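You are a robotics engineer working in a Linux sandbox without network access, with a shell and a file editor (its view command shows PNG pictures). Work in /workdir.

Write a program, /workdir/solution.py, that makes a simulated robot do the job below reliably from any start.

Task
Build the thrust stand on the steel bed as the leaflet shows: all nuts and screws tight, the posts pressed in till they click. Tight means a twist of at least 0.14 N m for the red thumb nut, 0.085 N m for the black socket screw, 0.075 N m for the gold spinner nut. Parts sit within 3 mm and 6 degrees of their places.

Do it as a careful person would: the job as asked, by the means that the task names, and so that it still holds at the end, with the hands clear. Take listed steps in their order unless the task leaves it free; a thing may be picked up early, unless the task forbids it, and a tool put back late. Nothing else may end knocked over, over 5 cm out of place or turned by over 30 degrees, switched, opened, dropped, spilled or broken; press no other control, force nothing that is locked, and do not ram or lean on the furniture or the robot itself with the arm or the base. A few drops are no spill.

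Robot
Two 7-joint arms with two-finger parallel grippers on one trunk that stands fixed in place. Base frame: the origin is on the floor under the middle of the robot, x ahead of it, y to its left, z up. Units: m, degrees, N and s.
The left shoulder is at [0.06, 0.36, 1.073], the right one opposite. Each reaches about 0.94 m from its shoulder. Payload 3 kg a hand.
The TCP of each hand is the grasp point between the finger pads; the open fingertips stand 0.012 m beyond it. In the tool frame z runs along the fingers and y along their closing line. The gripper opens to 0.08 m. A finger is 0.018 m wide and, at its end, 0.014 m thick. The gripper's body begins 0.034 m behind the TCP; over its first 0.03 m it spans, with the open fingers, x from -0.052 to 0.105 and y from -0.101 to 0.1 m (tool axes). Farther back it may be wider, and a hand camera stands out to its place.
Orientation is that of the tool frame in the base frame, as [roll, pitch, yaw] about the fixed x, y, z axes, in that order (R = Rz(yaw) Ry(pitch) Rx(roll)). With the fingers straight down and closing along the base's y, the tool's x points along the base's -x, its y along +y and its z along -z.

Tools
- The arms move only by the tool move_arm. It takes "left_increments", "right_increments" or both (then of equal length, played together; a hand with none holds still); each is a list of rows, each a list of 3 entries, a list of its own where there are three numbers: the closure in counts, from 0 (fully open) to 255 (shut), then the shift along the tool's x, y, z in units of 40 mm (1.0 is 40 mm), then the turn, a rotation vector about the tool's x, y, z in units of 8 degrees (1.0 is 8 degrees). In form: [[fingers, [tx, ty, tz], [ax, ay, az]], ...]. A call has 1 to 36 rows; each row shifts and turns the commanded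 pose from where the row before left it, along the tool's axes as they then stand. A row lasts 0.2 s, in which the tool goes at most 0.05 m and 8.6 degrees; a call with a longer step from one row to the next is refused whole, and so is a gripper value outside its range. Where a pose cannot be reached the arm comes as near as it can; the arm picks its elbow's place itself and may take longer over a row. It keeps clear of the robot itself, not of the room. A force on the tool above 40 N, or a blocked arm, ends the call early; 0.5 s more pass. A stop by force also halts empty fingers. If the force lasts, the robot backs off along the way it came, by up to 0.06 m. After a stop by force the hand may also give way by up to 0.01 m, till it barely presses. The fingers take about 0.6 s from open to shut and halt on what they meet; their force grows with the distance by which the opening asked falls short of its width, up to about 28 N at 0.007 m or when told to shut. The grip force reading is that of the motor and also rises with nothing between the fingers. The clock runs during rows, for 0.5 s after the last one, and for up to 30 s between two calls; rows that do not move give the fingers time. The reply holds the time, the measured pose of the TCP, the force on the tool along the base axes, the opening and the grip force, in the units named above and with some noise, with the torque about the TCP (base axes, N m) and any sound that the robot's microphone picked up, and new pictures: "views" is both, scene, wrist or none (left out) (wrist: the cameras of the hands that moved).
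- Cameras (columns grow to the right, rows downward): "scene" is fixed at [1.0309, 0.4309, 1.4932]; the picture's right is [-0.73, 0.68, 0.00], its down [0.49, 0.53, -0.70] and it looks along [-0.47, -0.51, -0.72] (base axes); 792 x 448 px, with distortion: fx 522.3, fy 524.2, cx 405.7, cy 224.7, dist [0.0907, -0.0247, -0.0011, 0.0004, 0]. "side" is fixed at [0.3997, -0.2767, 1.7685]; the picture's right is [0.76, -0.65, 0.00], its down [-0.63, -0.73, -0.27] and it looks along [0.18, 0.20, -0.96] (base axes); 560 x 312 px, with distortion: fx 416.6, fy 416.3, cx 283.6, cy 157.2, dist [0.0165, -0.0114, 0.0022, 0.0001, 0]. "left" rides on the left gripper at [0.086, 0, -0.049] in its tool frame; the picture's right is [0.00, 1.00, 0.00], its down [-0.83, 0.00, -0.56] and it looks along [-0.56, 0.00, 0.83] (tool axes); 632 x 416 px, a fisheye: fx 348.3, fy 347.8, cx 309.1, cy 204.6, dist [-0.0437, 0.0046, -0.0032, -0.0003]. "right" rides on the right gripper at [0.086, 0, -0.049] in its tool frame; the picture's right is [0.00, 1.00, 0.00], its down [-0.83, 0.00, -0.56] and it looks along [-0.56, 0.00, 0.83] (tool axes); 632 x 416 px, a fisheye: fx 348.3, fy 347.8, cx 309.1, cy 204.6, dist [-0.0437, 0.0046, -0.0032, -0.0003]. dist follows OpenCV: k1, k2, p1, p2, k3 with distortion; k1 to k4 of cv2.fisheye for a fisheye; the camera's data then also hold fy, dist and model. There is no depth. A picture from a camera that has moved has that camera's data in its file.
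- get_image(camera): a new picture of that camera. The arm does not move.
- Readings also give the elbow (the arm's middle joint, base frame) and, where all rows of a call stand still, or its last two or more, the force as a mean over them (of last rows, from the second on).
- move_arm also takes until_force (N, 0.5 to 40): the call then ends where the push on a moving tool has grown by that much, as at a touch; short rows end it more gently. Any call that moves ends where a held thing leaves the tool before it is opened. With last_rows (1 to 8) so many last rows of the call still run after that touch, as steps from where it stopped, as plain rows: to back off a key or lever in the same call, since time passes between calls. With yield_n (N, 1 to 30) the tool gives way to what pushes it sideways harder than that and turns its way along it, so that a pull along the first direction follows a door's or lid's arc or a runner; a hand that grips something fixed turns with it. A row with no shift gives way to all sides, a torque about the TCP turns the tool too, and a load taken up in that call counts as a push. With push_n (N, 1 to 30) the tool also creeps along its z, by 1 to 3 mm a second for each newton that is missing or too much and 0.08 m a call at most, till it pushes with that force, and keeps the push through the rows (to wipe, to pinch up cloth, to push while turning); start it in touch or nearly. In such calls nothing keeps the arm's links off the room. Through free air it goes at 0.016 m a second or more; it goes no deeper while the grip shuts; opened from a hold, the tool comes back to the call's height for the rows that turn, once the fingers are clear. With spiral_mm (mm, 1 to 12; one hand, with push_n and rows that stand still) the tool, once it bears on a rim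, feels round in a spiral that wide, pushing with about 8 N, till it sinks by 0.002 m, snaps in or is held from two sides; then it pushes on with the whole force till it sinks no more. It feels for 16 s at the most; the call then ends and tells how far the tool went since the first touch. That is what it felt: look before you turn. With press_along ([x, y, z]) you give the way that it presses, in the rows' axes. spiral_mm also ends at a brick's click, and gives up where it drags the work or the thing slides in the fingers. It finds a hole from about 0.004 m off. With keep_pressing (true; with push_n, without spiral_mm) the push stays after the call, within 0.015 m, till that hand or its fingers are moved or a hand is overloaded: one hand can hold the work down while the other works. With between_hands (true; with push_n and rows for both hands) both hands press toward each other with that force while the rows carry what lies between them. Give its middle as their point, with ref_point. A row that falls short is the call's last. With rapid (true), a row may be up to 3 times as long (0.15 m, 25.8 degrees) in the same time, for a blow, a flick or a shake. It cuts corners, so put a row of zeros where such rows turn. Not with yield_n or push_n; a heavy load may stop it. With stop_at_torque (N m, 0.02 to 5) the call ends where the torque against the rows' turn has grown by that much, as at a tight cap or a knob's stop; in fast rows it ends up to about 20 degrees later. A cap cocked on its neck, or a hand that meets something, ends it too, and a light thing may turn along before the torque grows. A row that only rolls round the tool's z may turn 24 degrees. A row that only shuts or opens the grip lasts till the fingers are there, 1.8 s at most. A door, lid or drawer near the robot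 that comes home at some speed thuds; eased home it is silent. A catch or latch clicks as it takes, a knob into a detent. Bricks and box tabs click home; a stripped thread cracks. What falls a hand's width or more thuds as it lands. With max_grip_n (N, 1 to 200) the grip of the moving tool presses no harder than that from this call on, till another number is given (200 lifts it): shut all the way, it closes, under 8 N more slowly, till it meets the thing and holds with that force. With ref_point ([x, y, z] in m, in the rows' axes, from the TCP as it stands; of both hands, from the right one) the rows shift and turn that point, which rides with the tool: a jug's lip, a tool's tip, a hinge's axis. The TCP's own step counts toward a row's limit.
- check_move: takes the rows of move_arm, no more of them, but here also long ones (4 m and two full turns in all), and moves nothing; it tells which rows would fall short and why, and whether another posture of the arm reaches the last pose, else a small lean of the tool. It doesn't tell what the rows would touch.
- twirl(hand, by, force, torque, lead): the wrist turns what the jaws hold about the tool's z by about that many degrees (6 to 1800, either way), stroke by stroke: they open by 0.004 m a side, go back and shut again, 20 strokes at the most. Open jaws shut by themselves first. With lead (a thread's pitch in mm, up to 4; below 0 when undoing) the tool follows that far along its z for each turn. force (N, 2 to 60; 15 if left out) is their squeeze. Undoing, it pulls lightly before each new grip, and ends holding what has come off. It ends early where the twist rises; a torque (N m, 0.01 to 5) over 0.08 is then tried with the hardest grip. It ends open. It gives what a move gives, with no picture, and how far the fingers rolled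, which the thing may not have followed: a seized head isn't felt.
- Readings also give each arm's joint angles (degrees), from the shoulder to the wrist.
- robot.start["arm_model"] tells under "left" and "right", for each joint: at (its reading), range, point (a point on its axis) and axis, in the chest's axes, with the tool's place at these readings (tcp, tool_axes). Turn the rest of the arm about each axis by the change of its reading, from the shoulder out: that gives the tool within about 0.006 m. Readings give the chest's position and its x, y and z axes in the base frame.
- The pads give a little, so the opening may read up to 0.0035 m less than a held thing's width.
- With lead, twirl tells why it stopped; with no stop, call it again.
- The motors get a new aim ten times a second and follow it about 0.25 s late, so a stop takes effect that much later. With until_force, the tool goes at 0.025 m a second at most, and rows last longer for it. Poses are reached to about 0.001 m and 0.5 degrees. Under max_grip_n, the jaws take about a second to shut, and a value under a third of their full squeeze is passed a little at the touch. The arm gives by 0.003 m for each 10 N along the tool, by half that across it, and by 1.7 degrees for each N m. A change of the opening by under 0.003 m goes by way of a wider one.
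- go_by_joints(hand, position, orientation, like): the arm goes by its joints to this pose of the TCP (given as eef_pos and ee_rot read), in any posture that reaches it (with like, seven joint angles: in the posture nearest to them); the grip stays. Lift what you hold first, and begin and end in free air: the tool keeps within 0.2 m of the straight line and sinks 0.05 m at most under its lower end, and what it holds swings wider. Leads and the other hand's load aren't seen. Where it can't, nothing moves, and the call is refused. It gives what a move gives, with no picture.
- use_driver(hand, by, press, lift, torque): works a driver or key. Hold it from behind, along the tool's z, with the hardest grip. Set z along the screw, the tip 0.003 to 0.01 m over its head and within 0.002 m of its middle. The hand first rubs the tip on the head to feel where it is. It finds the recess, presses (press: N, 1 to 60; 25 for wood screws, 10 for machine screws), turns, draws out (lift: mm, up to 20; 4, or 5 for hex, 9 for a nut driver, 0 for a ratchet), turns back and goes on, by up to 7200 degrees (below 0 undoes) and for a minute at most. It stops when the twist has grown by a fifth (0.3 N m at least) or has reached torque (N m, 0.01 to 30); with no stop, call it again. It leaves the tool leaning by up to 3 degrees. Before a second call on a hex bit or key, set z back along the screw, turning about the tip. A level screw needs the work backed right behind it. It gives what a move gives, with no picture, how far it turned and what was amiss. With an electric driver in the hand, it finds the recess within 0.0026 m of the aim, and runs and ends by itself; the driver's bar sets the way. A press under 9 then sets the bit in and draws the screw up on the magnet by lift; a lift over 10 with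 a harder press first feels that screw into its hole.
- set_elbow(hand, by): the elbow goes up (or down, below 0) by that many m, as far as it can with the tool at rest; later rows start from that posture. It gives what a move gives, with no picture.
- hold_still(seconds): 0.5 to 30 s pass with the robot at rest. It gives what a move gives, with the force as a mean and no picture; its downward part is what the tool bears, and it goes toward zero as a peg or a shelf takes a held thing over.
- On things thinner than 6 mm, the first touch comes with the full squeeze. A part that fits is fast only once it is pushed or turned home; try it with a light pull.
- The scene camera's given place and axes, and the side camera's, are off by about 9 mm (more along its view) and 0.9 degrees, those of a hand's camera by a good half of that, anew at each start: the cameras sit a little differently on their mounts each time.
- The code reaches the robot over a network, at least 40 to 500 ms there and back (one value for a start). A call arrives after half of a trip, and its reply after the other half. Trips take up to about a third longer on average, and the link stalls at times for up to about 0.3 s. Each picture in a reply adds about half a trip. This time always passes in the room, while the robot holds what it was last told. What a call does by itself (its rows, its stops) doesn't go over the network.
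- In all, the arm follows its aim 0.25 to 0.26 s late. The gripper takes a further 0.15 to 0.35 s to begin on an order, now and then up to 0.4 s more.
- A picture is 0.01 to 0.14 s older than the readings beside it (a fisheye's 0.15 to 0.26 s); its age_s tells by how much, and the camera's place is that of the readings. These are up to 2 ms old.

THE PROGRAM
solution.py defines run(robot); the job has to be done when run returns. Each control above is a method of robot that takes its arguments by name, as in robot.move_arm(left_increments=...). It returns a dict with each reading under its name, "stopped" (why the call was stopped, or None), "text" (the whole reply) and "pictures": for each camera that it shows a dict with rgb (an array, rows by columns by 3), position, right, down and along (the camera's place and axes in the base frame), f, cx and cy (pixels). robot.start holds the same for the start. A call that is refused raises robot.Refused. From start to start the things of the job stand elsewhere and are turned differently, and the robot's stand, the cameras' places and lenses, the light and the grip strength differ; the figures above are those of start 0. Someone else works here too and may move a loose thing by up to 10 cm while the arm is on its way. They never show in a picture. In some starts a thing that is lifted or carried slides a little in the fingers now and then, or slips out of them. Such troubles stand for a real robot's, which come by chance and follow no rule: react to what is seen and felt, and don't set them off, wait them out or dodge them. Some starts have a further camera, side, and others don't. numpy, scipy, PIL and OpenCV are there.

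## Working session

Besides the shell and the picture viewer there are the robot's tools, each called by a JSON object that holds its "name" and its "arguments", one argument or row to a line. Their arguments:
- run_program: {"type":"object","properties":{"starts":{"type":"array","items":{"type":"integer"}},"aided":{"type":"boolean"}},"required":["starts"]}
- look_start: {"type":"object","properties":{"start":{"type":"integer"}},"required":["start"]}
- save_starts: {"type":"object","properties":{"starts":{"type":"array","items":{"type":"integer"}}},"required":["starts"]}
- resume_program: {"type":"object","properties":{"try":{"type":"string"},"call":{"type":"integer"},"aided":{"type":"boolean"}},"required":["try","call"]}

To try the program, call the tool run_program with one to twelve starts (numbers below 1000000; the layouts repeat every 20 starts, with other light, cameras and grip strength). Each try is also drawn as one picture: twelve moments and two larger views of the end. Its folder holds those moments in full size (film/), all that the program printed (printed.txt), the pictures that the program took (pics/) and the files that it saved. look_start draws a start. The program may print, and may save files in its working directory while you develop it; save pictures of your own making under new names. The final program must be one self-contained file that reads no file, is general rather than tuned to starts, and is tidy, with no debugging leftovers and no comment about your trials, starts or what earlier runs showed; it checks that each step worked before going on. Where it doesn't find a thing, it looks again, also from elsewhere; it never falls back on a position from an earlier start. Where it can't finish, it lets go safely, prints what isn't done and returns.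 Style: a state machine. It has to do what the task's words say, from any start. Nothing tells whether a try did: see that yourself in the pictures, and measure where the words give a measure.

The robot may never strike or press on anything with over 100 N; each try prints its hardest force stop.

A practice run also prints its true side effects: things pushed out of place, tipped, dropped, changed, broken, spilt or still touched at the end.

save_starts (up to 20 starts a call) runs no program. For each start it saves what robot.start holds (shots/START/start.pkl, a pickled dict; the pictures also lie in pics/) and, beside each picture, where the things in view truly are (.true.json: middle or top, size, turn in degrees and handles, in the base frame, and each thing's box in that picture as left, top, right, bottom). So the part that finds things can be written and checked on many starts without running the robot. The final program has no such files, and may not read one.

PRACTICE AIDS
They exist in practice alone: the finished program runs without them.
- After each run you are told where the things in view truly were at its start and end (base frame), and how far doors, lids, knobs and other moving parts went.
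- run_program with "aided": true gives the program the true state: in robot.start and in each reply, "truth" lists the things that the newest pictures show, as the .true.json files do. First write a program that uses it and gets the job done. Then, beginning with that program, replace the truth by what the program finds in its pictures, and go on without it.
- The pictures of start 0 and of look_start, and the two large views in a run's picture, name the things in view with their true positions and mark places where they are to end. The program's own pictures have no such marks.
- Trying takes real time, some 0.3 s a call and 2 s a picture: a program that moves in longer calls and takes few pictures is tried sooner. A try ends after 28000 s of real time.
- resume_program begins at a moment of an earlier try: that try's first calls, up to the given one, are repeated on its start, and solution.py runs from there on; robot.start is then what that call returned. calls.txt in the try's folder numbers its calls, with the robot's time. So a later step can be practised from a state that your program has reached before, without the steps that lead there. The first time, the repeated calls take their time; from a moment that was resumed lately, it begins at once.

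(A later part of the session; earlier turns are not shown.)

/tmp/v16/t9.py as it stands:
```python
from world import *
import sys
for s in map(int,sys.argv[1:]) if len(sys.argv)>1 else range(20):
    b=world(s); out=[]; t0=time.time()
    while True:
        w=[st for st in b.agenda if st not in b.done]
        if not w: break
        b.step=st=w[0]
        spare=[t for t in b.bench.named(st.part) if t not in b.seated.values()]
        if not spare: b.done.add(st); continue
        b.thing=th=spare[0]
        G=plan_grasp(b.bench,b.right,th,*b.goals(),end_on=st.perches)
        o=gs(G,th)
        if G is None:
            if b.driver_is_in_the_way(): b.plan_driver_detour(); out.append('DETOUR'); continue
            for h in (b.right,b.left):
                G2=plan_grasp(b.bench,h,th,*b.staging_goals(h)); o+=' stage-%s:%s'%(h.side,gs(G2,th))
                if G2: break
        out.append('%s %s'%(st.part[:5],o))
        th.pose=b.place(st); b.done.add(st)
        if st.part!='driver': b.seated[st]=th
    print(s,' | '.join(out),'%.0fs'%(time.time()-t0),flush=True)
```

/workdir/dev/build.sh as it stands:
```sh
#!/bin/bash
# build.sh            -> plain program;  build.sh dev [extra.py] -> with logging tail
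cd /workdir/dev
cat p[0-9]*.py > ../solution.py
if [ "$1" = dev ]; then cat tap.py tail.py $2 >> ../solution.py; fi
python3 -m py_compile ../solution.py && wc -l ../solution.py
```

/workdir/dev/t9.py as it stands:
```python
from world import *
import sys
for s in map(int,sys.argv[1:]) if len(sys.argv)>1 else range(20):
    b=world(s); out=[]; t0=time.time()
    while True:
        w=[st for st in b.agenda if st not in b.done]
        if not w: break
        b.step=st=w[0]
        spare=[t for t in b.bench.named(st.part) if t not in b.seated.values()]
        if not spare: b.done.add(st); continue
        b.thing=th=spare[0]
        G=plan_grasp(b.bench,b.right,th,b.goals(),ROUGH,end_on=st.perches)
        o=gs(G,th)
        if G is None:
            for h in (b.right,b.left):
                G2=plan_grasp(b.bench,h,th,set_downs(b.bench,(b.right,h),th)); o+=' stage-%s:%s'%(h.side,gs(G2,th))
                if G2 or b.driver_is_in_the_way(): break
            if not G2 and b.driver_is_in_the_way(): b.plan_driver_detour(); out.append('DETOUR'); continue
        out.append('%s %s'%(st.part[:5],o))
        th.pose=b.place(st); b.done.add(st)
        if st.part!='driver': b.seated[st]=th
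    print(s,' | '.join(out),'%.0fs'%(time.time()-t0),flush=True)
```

```bash
cd /workdir/dev; cat p4_arm.py; cat tap.py tail.py hook_b.py
```

```text
# --------------------------------------------------------------------------
# The arms
# --------------------------------------------------------------------------

ROW_SHIFT, ROW_TURN, MOST_ROWS = 40 * MM, 8.0, 36
SHUT = 255
LIGHT_TOUCH = 3.0
ARM_SPLAY = 0.19  # how far the tool strays outward as the arm gives under a push


class Trouble(Exception):
    """Something did not go as it should."""


class Dropped(Trouble):
    """The held thing has left the fingers."""


class ArmModel:
    """Kinematics of one arm, from the joint axes that the robot reports."""

    def __init__(self, start, side):
        model = start["arm_model"][side]
        chest = np.array(start["chest position"], float)
        self.at = np.radians(model["at"])
        self.limits = np.radians(model["range"])
        self.points = np.array(model["point"], float) + chest
        self.axes = unit(model["axis"])
        self.tool = shift(*(np.array(model["tcp"]) + chest))
        self.tool[:3, :3] = Rotation.from_matrix(np.array(model["tool_axes"]).T).as_matrix()
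        self.sense = float(np.sign(self.axes[0, 2]))

    def forward(self, joints):
        """Tool poses, joint points and joint axes for rows of joint angles."""
        pose = np.tile(np.eye(4), (len(joints), 1, 1))
        points, axes = [], []
        for point, axis, angle in zip(self.points, self.axes, (joints - self.at).T):
            points.append(pose[:, :3, :3] @ point + pose[:, :3, 3])
            axes.append(pose[:, :3, :3] @ axis)
            step = np.tile(np.eye(4), (len(joints), 1, 1))
            step[:, :3, :3] = Rotation.from_rotvec(angle[:, None] * axis).as_matrix()
            step[:, :3, 3] = point - step[:, :3, :3] @ point
            pose = pose @ step
        return pose @ self.tool, np.stack(points, 1), np.stack(axes, 1)

    def _approach(self, joints, poses, free):
        """Turns the free joints by as little as brings the tool to the poses; also tells if it gets there."""
        joints = joints.copy()
        for _ in range(20):
            tool, points, axes = self.forward(joints)
            twist = Rotation.from_matrix(poses[:, :3, :3] @ tool[:, :3, :3].transpose(0, 2, 1)).as_rotvec()
            miss = np.hstack([poses[:, :3, 3] - tool[:, :3, 3], 0.2 * twist])
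            if np.abs(miss).max() < 1e-4:
                break
            slope = np.concatenate([np.cross(axes, tool[:, None, :3, 3] - points), 0.2 * axes], -1)[:, free]
            normal = slope.transpose(0, 2, 1) @ slope + 1e-5 * np.eye(6)
            step = (slope @ np.linalg.solve(normal, miss[..., None]))[..., 0]
            joints[:, free] += step / np.maximum(1, np.abs(step).max(1, keepdims=True) / 0.4)
        return joints, np.abs(miss).max(1) < 5e-4

    def room(self, joints):
        """How many degrees the joints stay inside their limits; a nearly
        straight elbow or wrist is as bad as a limit."""
        room = np.degrees(np.minimum(joints - self.limits[:, 0], self.limits[:, 1] - joints))
        room[..., 3] = np.minimum(room[..., 3], np.degrees(joints[..., 3]) - 28)
        room[..., 5] = np.minimum(room[..., 5], np.degrees(joints[..., 5]) - 5)
        return room.min(-1)

    def solve(self, poses, swivel=0.0):
        """Joint angles for each pose, with the elbow upright or swivelled by
        so many degrees, and their room (below 0: out of reach)."""
        poses = np.asarray(poses)
        ahead = poses[:, :3, 3] - 0.3 * poses[:, :3, 2] - self.points[0]
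        bearing = np.arctan2(ahead[:, 1], ahead[:, 0])
        yaw = np.arctan2(-poses[:, 0, 1], poses[:, 1, 1])
        joints = np.tile(np.radians([0.0, 25.0, 0.0, 125.0, 0.0, 40.0, 0.0]), (len(poses), 1))
        joints[:, 2], joints[:, 6] = np.radians(swivel), self.sense * (bearing - yaw)
        joints[:, 0] = self.sense * bearing - joints[:, 2]
        joints, reached = self._approach(joints, poses, [0, 1, 3, 4, 5, 6])
        middle = self.limits.mean(1)
        joints = middle + wrap(joints - middle, 2 * math.pi)
        return joints, np.where(reached, self.room(joints), -1.0)

    def trace(self, joints, way):
        """The joint angles (poses, rows, 7) that the arm picks for itself along a way, from rows of angles."""
        passed = []
        for pose in way:
            joints, _ = self._approach(joints, pose[None], slice(None))
            passed.append(joints)
        return np.array(passed)

    def links(self, joints):
        """Points (rows, balls, points, 3) on balls that enclose the arm's links."""
        _, points, axes = self.forward(joints)
        elbow, wrist = points[:, 3], points[:, 4]
        balls = [(points[:, 2], 0.065), ((points[:, 0] + points[:, 2]) / 2, 0.065),
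                 (elbow + 0.055 * axes[:, 3], 0.056), (elbow - 0.055 * axes[:, 3], 0.056),
                 (0.7 * elbow + 0.3 * wrist, 0.075), (0.35 * elbow + 0.65 * wrist, 0.06),
                 (wrist, 0.049), (wrist + 0.07 * axes[:, 5], 0.056)]
        outward = unit([way for way in itertools.product((-1, 0, 1), (-1, 0, 1), (-1, 0)) if any(way)])
        return np.stack([centre[:, None] + radius * outward for centre, radius in balls], 1)


class Hand:
    """One arm with its gripper and camera.

    pose is the measured pose of the tool and aim the commanded one. While the
    hand holds a thing, its load, hold is that thing's pose in the tool frame.
    clicks counts the catches heard to snap in, less those heard to pop out."""

    def __init__(self, robot, side):
        self.robot, self.side = robot, side
        self.arm = ArmModel(robot.start, side)
        self.mount = np.eye(4)
        self.closure = 0
        self.load = self.hold = self.grasp = None
        self.clicks = 0
        self._read(robot.start)
        self.aim = self.pose

    def _read(self, reply):
        self.pose = shift(*reply[f"{self.side}_eef_pos"])
        self.pose[:3, :3] = Rotation.from_euler("xyz", reply[f"{self.side}_ee_rot"], degrees=True).as_matrix()
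        self.joints = np.radians(reply[f"{self.side}_joint angles"])
        self.opening = reply[f"{self.side}_gripper_width"]
        self.stop = reply["stopped"] or ""
        heard = "".join(line for line in reply["text"].splitlines() if line.startswith("heard"))
        self.clicks += heard.count("snap") - heard.count("pop")

    def _call(self, control, keeps_aim=True, **arguments):
        try:
            reply = control(**arguments)
        except self.robot.Refused as refusal:
            self.aim = self.pose
            raise Trouble(f"a move was refused: {refusal}") from refusal
        self._read(reply)
        if self.stop or not keeps_aim:
            self.aim = self.pose
        if self.load and ("left the tool" in self.stop or self.opening < 2 * MM):
            raise Dropped(f"the {self.load.kind.name} has slipped out of the fingers")
        return reply

    def _play(self, rows, **options):
        return self._call(self.robot.move_arm, **{f"{self.side}_increments": rows}, **options)

    def _rows_to(self, goal, stride):
        twist = pose_twist(inverse(self.aim) @ goal)
        count = max(1, math.ceil(np.linalg.norm(twist[:3]) / stride),
                    math.ceil(math.degrees(np.linalg.norm(twist[3:])) / ROW_TURN))
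        step, spin = twist[:3] / count, twist[3:] / count
        self.aim = goal
        return [[self.closure, (Rotation.from_rotvec(-index * spin).apply(step) / ROW_SHIFT).tolist(),
                 (np.degrees(spin) / ROW_TURN).tolist()] for index in range(count)]

    def _still_rows(self, count=1):
        return [[self.closure, [0, 0, 0], [0, 0, 0]]] * count

    def follow(self, poses, stride=ROW_SHIFT):
        """Goes through free air, in straight lines from pose to pose."""
        rows = [row for pose in poses for row in self._rows_to(pose, stride)]
        for first in range(0, len(rows), MOST_ROWS):
            self._play(rows[first:first + MOST_ROWS])
            if self.stop:
                raise Trouble(f"the {self.side} arm was stopped on its way: {self.stop}")

    def rise(self, height):
        self.follow([raised(self.aim, height)], 20 * MM)
        self.aim = self.pose

    def pull_up(self, height):
        """Lifts what the fingers have gripped; tells whether it came free."""
        self._play(self._rows_to(raised(self.aim, height), 5 * MM), keeps_aim=False, until_force=14)
        return not self.stop

    def lower(self, depth, force=LIGHT_TOUCH, stride=4 * MM):
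        """Goes straight down till it bears on something; tells whether it does.
        A touch counts once a second try gets no farther."""
        start, touched_at = self.aim, np.inf
        while True:
            self._play(self._rows_to(raised(start, -depth), max(stride, depth / 30)), until_force=force)
            if "row's line" in self.stop:
                self.aim = raised(start, self.pose[2, 3] - start[2, 3])
            if not self.stop or touched_at - self.pose[2, 3] < MM:
                return bool(self.stop)
            touched_at = self.pose[2, 3]

    def push_down(self, force, inward=0.0, **options):
        """Pushes with a force; the push may slant toward the shoulder."""
        way = inward * unit((self.arm.points[0] - self.pose[:3, 3]) * (1, 1, 0)) - UP
        self._play(self._still_rows(4), keeps_aim=False, push_n=force,
                   press_along=(self.pose[:3, :3].T @ unit(way)).tolist(), **options)

    def home_in(self, goal, point=(0, 0, 0)):
        """Takes out what the arm misses a pose by, at a point of the tool frame."""
        for _ in range(4):
            about = shift(*apply(self.pose, point))
            miss = pose_twist(inverse(about) @ goal @ inverse(self.pose) @ about)
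            if np.hypot(*miss[:2]) < 0.3 * MM and abs(miss[2]) < MM and np.degrees(np.abs(miss[3:]).max()) < 0.45:
                break
            self.follow([about @ twist_pose(0.75 * miss) @ inverse(about) @ self.aim])

    def take_posture(self, pose, joints):
        """Goes to a pose by the joints; the tool may swing wide on the way."""
        angles = Rotation.from_matrix(pose[:3, :3]).as_euler("xyz", degrees=True)
        self._call(self.robot.go_by_joints, hand=self.side, position=pose[:3, 3].tolist(),
                   orientation=angles.tolist(), like=np.degrees(joints).tolist())
        self.aim = self.pose if self.stop else pose

    def ask_opening(self, width):
        self.closure = int(np.clip(round(SHUT * (1 - width / FULL_OPENING)), 0, SHUT))

    def set_opening(self, width):
        self.ask_opening(width)
        self._play(self._still_rows())

    def let_go(self, width):
        self.load = None
        self.set_opening(width)

    def look(self):
        reply = self._play(self._still_rows(), views="wrist")
        return View(reply["pictures"][self.side], self.mount, self.pose, self.opening)

    def twirl(self, degrees, lead, torque):
        """Turns what is between the fingers; tells by how much."""
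        reply = self._call(self.robot.twirl, keeps_aim=False, hand=self.side, by=degrees, force=30,
                           lead=math.copysign(lead, degrees), torque=torque)
        self.ask_opening(self.opening)
        return reply["fingers rolled"]

    def work_driver(self, degrees, torque):
        self._call(self.robot.use_driver, keeps_aim=False, hand=self.side, by=degrees,
                   press=10, lift=5, torque=torque)
import time as _t, pickle as _pk
class Tap:
    """development only: logs every call"""
    def __init__(s,r):
        s._r=r; s.start=r.start; s.Refused=r.Refused; s._f=open('log.txt','w'); s._n=0; s._t0=_t.time()
    def __getattr__(s,name):
        fn=getattr(s._r,name)
        def call(**k):
            s._n+=1
            d={a:(('%d rows g%d'%(len(b),b[-1][0])) if a.endswith('increments') else b) for a,b in k.items()}
            try: rep=fn(**k)
            except s._r.Refused as e:
                s._f.write('#%d %s %s REFUSED %s\n'%(s._n,name,d,e)); s._f.flush(); raise
            h=k.get('hand') or ('left' if 'left_increments' in k and 'right_increments' not in k else 'right')
            known=('clock','left_','right_','chest','left joints','right joints','taken')
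            extra=[l for l in rep['text'].split('\n') if not l.startswith(known)]
            st=''
            if h+'_eef_pos' in rep:
                st='q%s '%[round(x) for x in rep[h+'_joint angles']]+'t%.1f p%s r%s F%s M%s w%.4f gf%.1f'%(rep['clock'],rep[h+'_eef_pos'],rep[h+'_ee_rot'],rep[h+'_contact_force'],rep[h+'_moment'],rep[h+'_gripper_width'],rep[h+'_finger_force'])
            s._f.write('#%d [%.0f] %s %s %s %s %s\n'%(s._n,_t.time()-s._t0,name,d,st,('STOP '+str(rep['stopped'])) if rep.get('stopped') else '',' | '.join(extra))); s._f.flush()
            s.last=rep
            if name=='twirl' and 'fingers rolled' not in rep:
                s._f.write('KEYS %s\n'%list(rep)); print('NO KEY',[k for k in rep if 'roll' in k]); rep['fingers rolled']=float(rep['text'].split('fingers rolled:')[1].split()[0])
            return rep
        return call

# ---- development logging
import sys as _sys, traceback as _tb
PICS=[]; CUR={'b':None,'state':'','truth':[]}
_NM={'spacer':'block','load cell':'cell','thumb nut':'thumb','spinner nut':'spinner'}
_OR={'block':(0,0,6),'cell':(-53.5,0,13.25),'thumb':(0,0,7),'motor':(0,0,24),'screw':(0,0,9),'driver':(0,0,71.5),'propeller':(0,0,4.5),'spinner':(0,0,11),'post':(0,0,38),'guard ring':(6.75,0,8),'bed':(-30,0,18)}
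def say(*a):
    CUR['f'].write(' '.join(str(x) for x in a)+'\n'); CUR['f'].flush()
def _ps(P): return 'None' if P is None else '(%.1f,%.1f,%.1f y%.1f l%.1f)'%(*(P[:3,3]*1e3),yaw_of(P),lean_of(P))
def _err(shape,P):
    k=[k for k in KINDS.values() if k.shape is shape]
    if not k or P is None: return ''
    n=_NM.get(k[0].name,k[0].name)
    if n not in _OR: return k[0].name
    c=apply(P,np.array(_OR[n] if n!='guard ring' else (0,0,8))*MM)
    T=[t for t in CUR['truth'] if n in t['name']]
    if not T: return n
    def cen(t): return np.array(t['centre'])-(apply(turn('z',t['yaw']),(6.75*MM,0,0)) if n=='guard ring' else 0)
    t=min(T,key=lambda t:np.linalg.norm(cen(t)-c))
    return '%s err(%.1f,%.1f,%.1f) yaw%.1f truelean%d'%(n,*((c-cen(t))*1e3),wrap(yaw_of(P)-t['yaw'],k[0].period) if k[0].period else 0,t['tilt'])
def _wrap_look():
    old=Hand.look
    def look(s):
        v=old(s); rep=s.robot.last; CUR['truth']=rep.get('truth') or []
        pic=dict(rep['pictures'][s.side]); pic['rgb']=cv2.imencode('.png',np.asarray(pic['rgb']))[1]
        b=CUR['b']
        _pk.dump(dict(n=s.robot._n,tag='%s %s'%(CUR['state'],b.step.part if b.step else ''),pic=pic,pose=s.pose.copy(),w=s.opening,truth=CUR['truth'],mount=s.mount.copy(),
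            things=[(t.kind.name,t.pose) for t in b.bench.things],load=(s.load.kind.name,s.hold,s.grasp.contact) if s.load else None,height=b.bench.height),CUR['p']); CUR['p'].flush()
        return v
    Hand.look=look
    g=globals()
    oldf=g['fit_in_fingers']
    def fif(shape,pose,view,contact):
        sc,P=oldf(shape,pose,view,contact); d=pose_twist(inverse(pose)@P)
        say('    #%d in hand %.2f moved(%.1f,%.1f,%.1f) turned %.1f'%(CUR['r']._n,sc,*((apply(P,shape.centre)-apply(pose,shape.centre))*1e3),angle_between(P,pose)),_err(shape,P)); return sc,P
    g['fit_in_fingers']=fif
    olds=g['settle_on']
    def so(kind,pose,views,bl,span):
        sc,P=olds(kind,pose,views,bl,span)
        if _sys._getframe(1).f_code.co_name!='detect': say('    #%d settle %.2f'%(CUR['r']._n,sc),_ps(P),_err(kind.shape,P))
        return sc,P
    g['settle_on']=so
    oldp=g['plan_grasp']
    def pg(bench,hand,thing,*a,**k):
        t=_t.process_time(); G=oldp(bench,hand,thing,*a,**k)
        say('    grasp',None if G is None else '%s tool%s contact%s open%.0f'%(hand.side,_ps(thing.pose@inverse(G.approach)@turn('y',180))+(' roll%.0f'%angle_between(G.hold,G.approach)),(G.contact*1e3).round(1),G.opening*1e3),'cpu%.1f'%(_t.process_time()-t)); return G
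    g['plan_grasp']=pg
    oldh=Builder.fit_in_holder
    def fh(s,kind,pose,views,skip=None):
        sc,P=oldh(s,kind,pose,views,skip)
        if skip is not None: say('    #%d holder %.2f'%(CUR['r']._n,sc),_ps(P),'rel',_ps(inverse(s.place(s.step))@P) if CUR['state']!='grip' else '',_err(kind.shape,P))
        return sc,P
    Builder.fit_in_holder=fh
    oldc=Builder.candidates
    def cand(s,kind,views,area,*a):
        F=oldc(s,kind,views,area,*a); say('    #%d candidates'%CUR['r']._n,*['%.2f%s'%(sc,_ps(P)) for sc,P in F[:3]]); return F
    Builder.candidates=cand
    olde=Builder.examine
    def ex(s,thing,pose):
        P=olde(s,thing,pose); say('    #%d examine'%CUR['r']._n,_ps(P),_err(thing.kind.shape,P)); return P
    Builder.examine=ex
    for st in State:
        if st is State.DONE: continue
        def mk(name,fn):
            def w(s):
                CUR['state']=name; r=CUR['r']
                say('#%d t%.0f cpu%.0f %s %s sb%.1f'%(r._n,r.last['clock'],_t.process_time()-CUR['t0'],name.upper(),s.step.part if s.step else '',s.setbacks))
                try: out=fn(s)
                except Trouble as e: say('  !! #%d'%r._n,type(e).__name__,e); raise
                if name=='survey':
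                    say('    mount',(pose_twist(s.right.mount)*[1e3,1e3,1e3,57.3,57.3,57.3]).round(2),'mat',np.round(s.bench.mat,3).tolist())
                    for t in s.bench.things: say('     ',t.kind.name,_ps(t.pose))
                if CUR.get('hook'): out=CUR['hook'](s,name,out) or out
                return out
            return w
        setattr(Builder,st.name.lower(),mk(st.name.lower(),getattr(Builder,st.name.lower())))
_wrap_look()
def run(robot):
    CUR['f']=open('out.txt','w'); CUR['p']=open('pics.pk','wb'); CUR['t0']=_t.process_time()
    CUR['r']=r=Tap(robot); r.last=robot.start
    CUR['b']=b=Builder(r)
    try: b.run()
    except Exception: say(_tb.format_exc()); print('CRASH',_tb.format_exc()[-400:])
    say('END t%.0f cpu%.0f'%(r.last['clock'],_t.process_time()-CUR['t0']))
# dev only: lets chosen parts fall on their way, to practise the recovery
import os as _os,re as _re
_m=_re.search(r'start(\d+)',_os.getcwd()); _S=int(_m.group(1)) if _m else 0
_R=np.random.default_rng(_S)
_GROUPS=[('spacer','load cell','thumb nut','motor'),('motor','screw','driver','propeller'),('propeller','spinner nut','post','guard ring')]
_LEFT={n:(2 if n in('screw','post','motor','guard ring','load cell') else 1) for n in _GROUPS[(_S//20+_S)%3]}
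def _hook(b,name,out):
    if CUR['r'].last['clock']>4200: return State.DONE
CUR['hook']=_hook
_of=Hand.follow
def _follow(s,poses,stride=ROW_SHIFT):
    n=s.load.kind.name if s.load else None
    if _LEFT.get(n,0)>0 and CUR['state'] in('carry','drive') and len(poses)>3 and distance(s.aim,poses[-1])>0.05 and _sys._getframe(2).f_code.co_name!='put_aside':
        _LEFT[n]-=1
        rows=[row for pose in poses for row in s._rows_to(pose,stride)][:MOST_ROWS]
        k=int(_R.integers(1,len(rows))); wide=int(255*(1-(s.opening+0.008)/0.08))
        rows=rows[:k]+[[max(0,wide),r[1],r[2]] for r in rows[k:k+3]]
        s._play(rows,keeps_aim=False); s._play([[max(0,wide),[0,0,0],[0,0,0]]]*2,keeps_aim=False); s.closure=max(0,wide)
        say('  INJECTED drop of',n,'row',k)
        raise Dropped('injected drop of the %s'%n)
    return _of(s,poses,stride)
Hand.follow=_follow
_tp=Hand.take_posture
def _take(s,pose,joints):
    q0=np.degrees(s.joints).round(); t0=s.robot.last['clock']; _tp(s,pose,joints)
    say('    #%d posture'%s.robot._n,q0.tolist(),'->',np.degrees(joints).round().tolist(),'got',np.degrees(s.joints).round().tolist(),'%.1fs'%(s.robot.last['clock']-t0),_sys._getframe(1).f_lineno)
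Hand.take_posture=_take
```

```bash
cd /workdir/dev; mkdir -p old/v17; cp p*.py tail.py tap.py hook_b.py old/v17/; time python3 t9.py 2>&1 | cut -c1-200 | tail -60
```

```text
0 space t0 w24+16 c(0,7) | load  t0 w24+16 c(0,4) | thumb t0 w20+16 c(0,4) | thumb t0 w20+16 c(0,4) | motor t0 w32+16 c(0,4) | screw t0 w10+16 c(2.5,4) | screw t0 w10+16 c(2.5,4) | drive t0 w23+16 c(0
1 space t0 w71+9 c(0,7) | load  t-5 w24+16 c(0,4) | thumb t0 w20+16 c(0,4) | thumb t0 w20+16 c(0,4) | motor t-5 w32+16 c(0,4) | screw t10 w10+16 c(-6.5,9.5) | screw t0 w10+16 c(-2.5,4) | drive t0 w23+
2 space t0 w71+9 c(-4,8) | load  t-10 w24+16 c(0,4) | thumb t0 w20+16 c(0,4) | thumb t0 w20+16 c(0,4) | motor t0 w32+8 c(-2.5,4) | screw t0 w10+16 c(2.5,4) | screw t0 w10+16 c(-2.5,4) | drive t0 w23+1
3 space t0 w24+16 c(0,9.5) | load  t0 w24+16 c(0,4) | thumb t0 w20+16 c(0,4) | thumb t0 w20+16 c(0,4) | motor t-30 w32+16 c(0,7) | screw t0 w10+16 c(2.5,4) | screw t-5 w10+16 c(5.5,5) | drive t0 w23+1
4 space t-5 w24+16 c(0,9.5) | load  t0 w24+16 c(0,4) | thumb t0 w20+16 c(0,4) | thumb t0 w20+16 c(0,4) | motor t0 w32+16 c(0,4) | screw t0 w10+16 c(2.5,4) | screw t0 w10+16 c(-2.5,4) | drive t0 w23+16
5 space t15 w71+9 c(0,9.5) | load  t-10 w24+16 c(0,4) | thumb t-10 w20+16 c(0,7) | thumb t0 w20+16 c(0,4) | motor t0 w28+16 c(-5.5,5) | screw t-5 w10+16 c(5.5,5) | screw t0 w10+16 c(-2.5,4) | drive t0
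6 space t0 w24+16 c(0,7) | load  t-5 w24+16 c(0,4) | thumb t0 w20+16 c(0,4) | thumb t0 w20+16 c(0,4) | motor t0 w32+16 c(0,4) | screw t-5 w10+16 c(5.5,5) | screw t0 w10+16 c(-2.5,4) | drive t0 w23+16 
7 space t-5 w24+16 c(0,9.5) | load  t0 w24+16 c(0,4) | thumb t0 w20+16 c(2.5,4) | thumb t0 w20+16 c(0,4) | motor t-5 w32+16 c(0,4) | screw t-5 w10+16 c(5.5,5) | screw t-10 w10+16 c(4,8) | drive t0 w23
8 space t0 w24+16 c(6.5,9.5) | load  t0 w24+16 c(0,4) | thumb t0 w20+16 c(0,4) | thumb t0 w20+16 c(0,4) | motor t0 w32+16 c(-2.5,4) | screw t-5 w10+16 c(5.5,5) | screw t0 w10+16 c(-2.5,4) | drive t0 w
9 space t0 w24+16 c(0,9.5) | load  t0 w24+16 c(0,4) | thumb t0 w20+16 c(0,4) | thumb t0 w20+16 c(0,4) | motor t-10 w32+16 c(0,4) | screw t0 w10+16 c(2.5,4) | screw t-15 w10+8 c(6.5,9.5) | drive t0 w23
10 space t0 w24+16 c(0,7) | load  t-10 w24+16 c(0,4) | thumb t0 w20+16 c(0,4) | thumb t0 w20+16 c(0,4) | motor t-5 w28+16 c(0,4) | screw t-10 w10+16 c(4,8) | screw t0 w10+16 c(-2.5,4) | drive t0 w23+1
11 space t0 w24+16 c(0,9.5) | load  t-10 w24+16 c(0,4) | thumb t-5 w20+16 c(0,4) | thumb t0 w20+16 c(0,4) | motor t-15 w32+16 c(0,7) | screw t0 w10+16 c(5.5,5) | screw t-10 w10+16 c(-5.5,5) | drive t0
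12 space t0 w71+9 c(0,9.5) | load  t0 w24+16 c(0,4) | thumb t0 w20+16 c(0,4) | thumb t-5 w20+16 c(0,4) | motor t-5 w28+16 c(0,4) | screw t-5 w10+16 c(5.5,5) | screw t0 w10+16 c(-2.5,4) | drive t0 w23+
13 space t0 w71+9 c(0,9.5) | load  t-5 w24+16 c(0,4) | thumb t0 w20+16 c(0,4) | thumb t0 w20+16 c(0,4) | motor t-5 w32+16 c(0,4) | screw t-5 w10+16 c(5.5,5) | DETOUR | drive t0 w23+16 c(0,4) | screw r
14 space t-20 w71+9 c(0,9.5) | load  t-5 w24+16 c(0,4) | thumb t0 w20+16 c(0,4) | thumb t0 w20+16 c(0,4) | motor t-10 w32+16 c(0,4) | screw t0 w10+16 c(2.5,4) | screw t0 w10+16 c(-2.5,4) | drive t0 w2
15 space t0 w24+16 c(0,9.5) | load  t0 w24+16 c(0,4) | thumb t0 w20+16 c(0,4) | thumb t0 w20+16 c(0,4) | motor t0 w32+16 c(0,4) | screw t-5 w10+16 c(5.5,5) | screw t0 w10+16 c(2.5,4) | drive t0 w23+16
16 space t0 w71+9 c(0,7) | load  t0 w24+16 c(0,4) | thumb t-5 w20+16 c(0,4) | thumb t-5 w20+16 c(0,7) | motor t-5 w32+16 c(0,4) | screw t0 w10+16 c(2.5,4) | screw t5 w10+16 c(-5.5,5) | drive t0 w23+16
17 space t0 w71+9 c(0,9.5) | load  t0 w24+16 c(0,4) | thumb t0 w20+16 c(0,4) | thumb t-5 w20+16 c(0,4) | motor t-15 w32+16 c(0,4) | screw t0 w10+16 c(2.5,4) | screw t0 w10+16 c(-2.5,4) | drive t0 w23+
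18 space t-5 w24+16 c(0,9.5) | load  t-10 w24+16 c(0,4) | thumb t0 w20+16 c(0,4) | thumb t-5 w20+16 c(0,4) | motor t-25 w32+16 c(0,7) | screw t-10 w10+16 c(4,8) | screw t0 w10+16 c(-2.5,4) | drive t0 
19 space t0 w71+9 c(0,7) | load  t-10 w24+16 c(0,4) | thumb t0 w20+16 c(0,4) | thumb t0 w20+16 c(0,4) | motor t0 w32+16 c(0,7) | screw t0 w10+16 c(2.5,4) | screw t0 w10+16 c(-2.5,4) | drive t0 w23+16 
real	3m2.030s
user	3m0.913s
sys	0m0.860s
```

```bash
cd /workdir/dev; ./build.sh dev hook_b.py
```

```text
2422 ../solution.py
```

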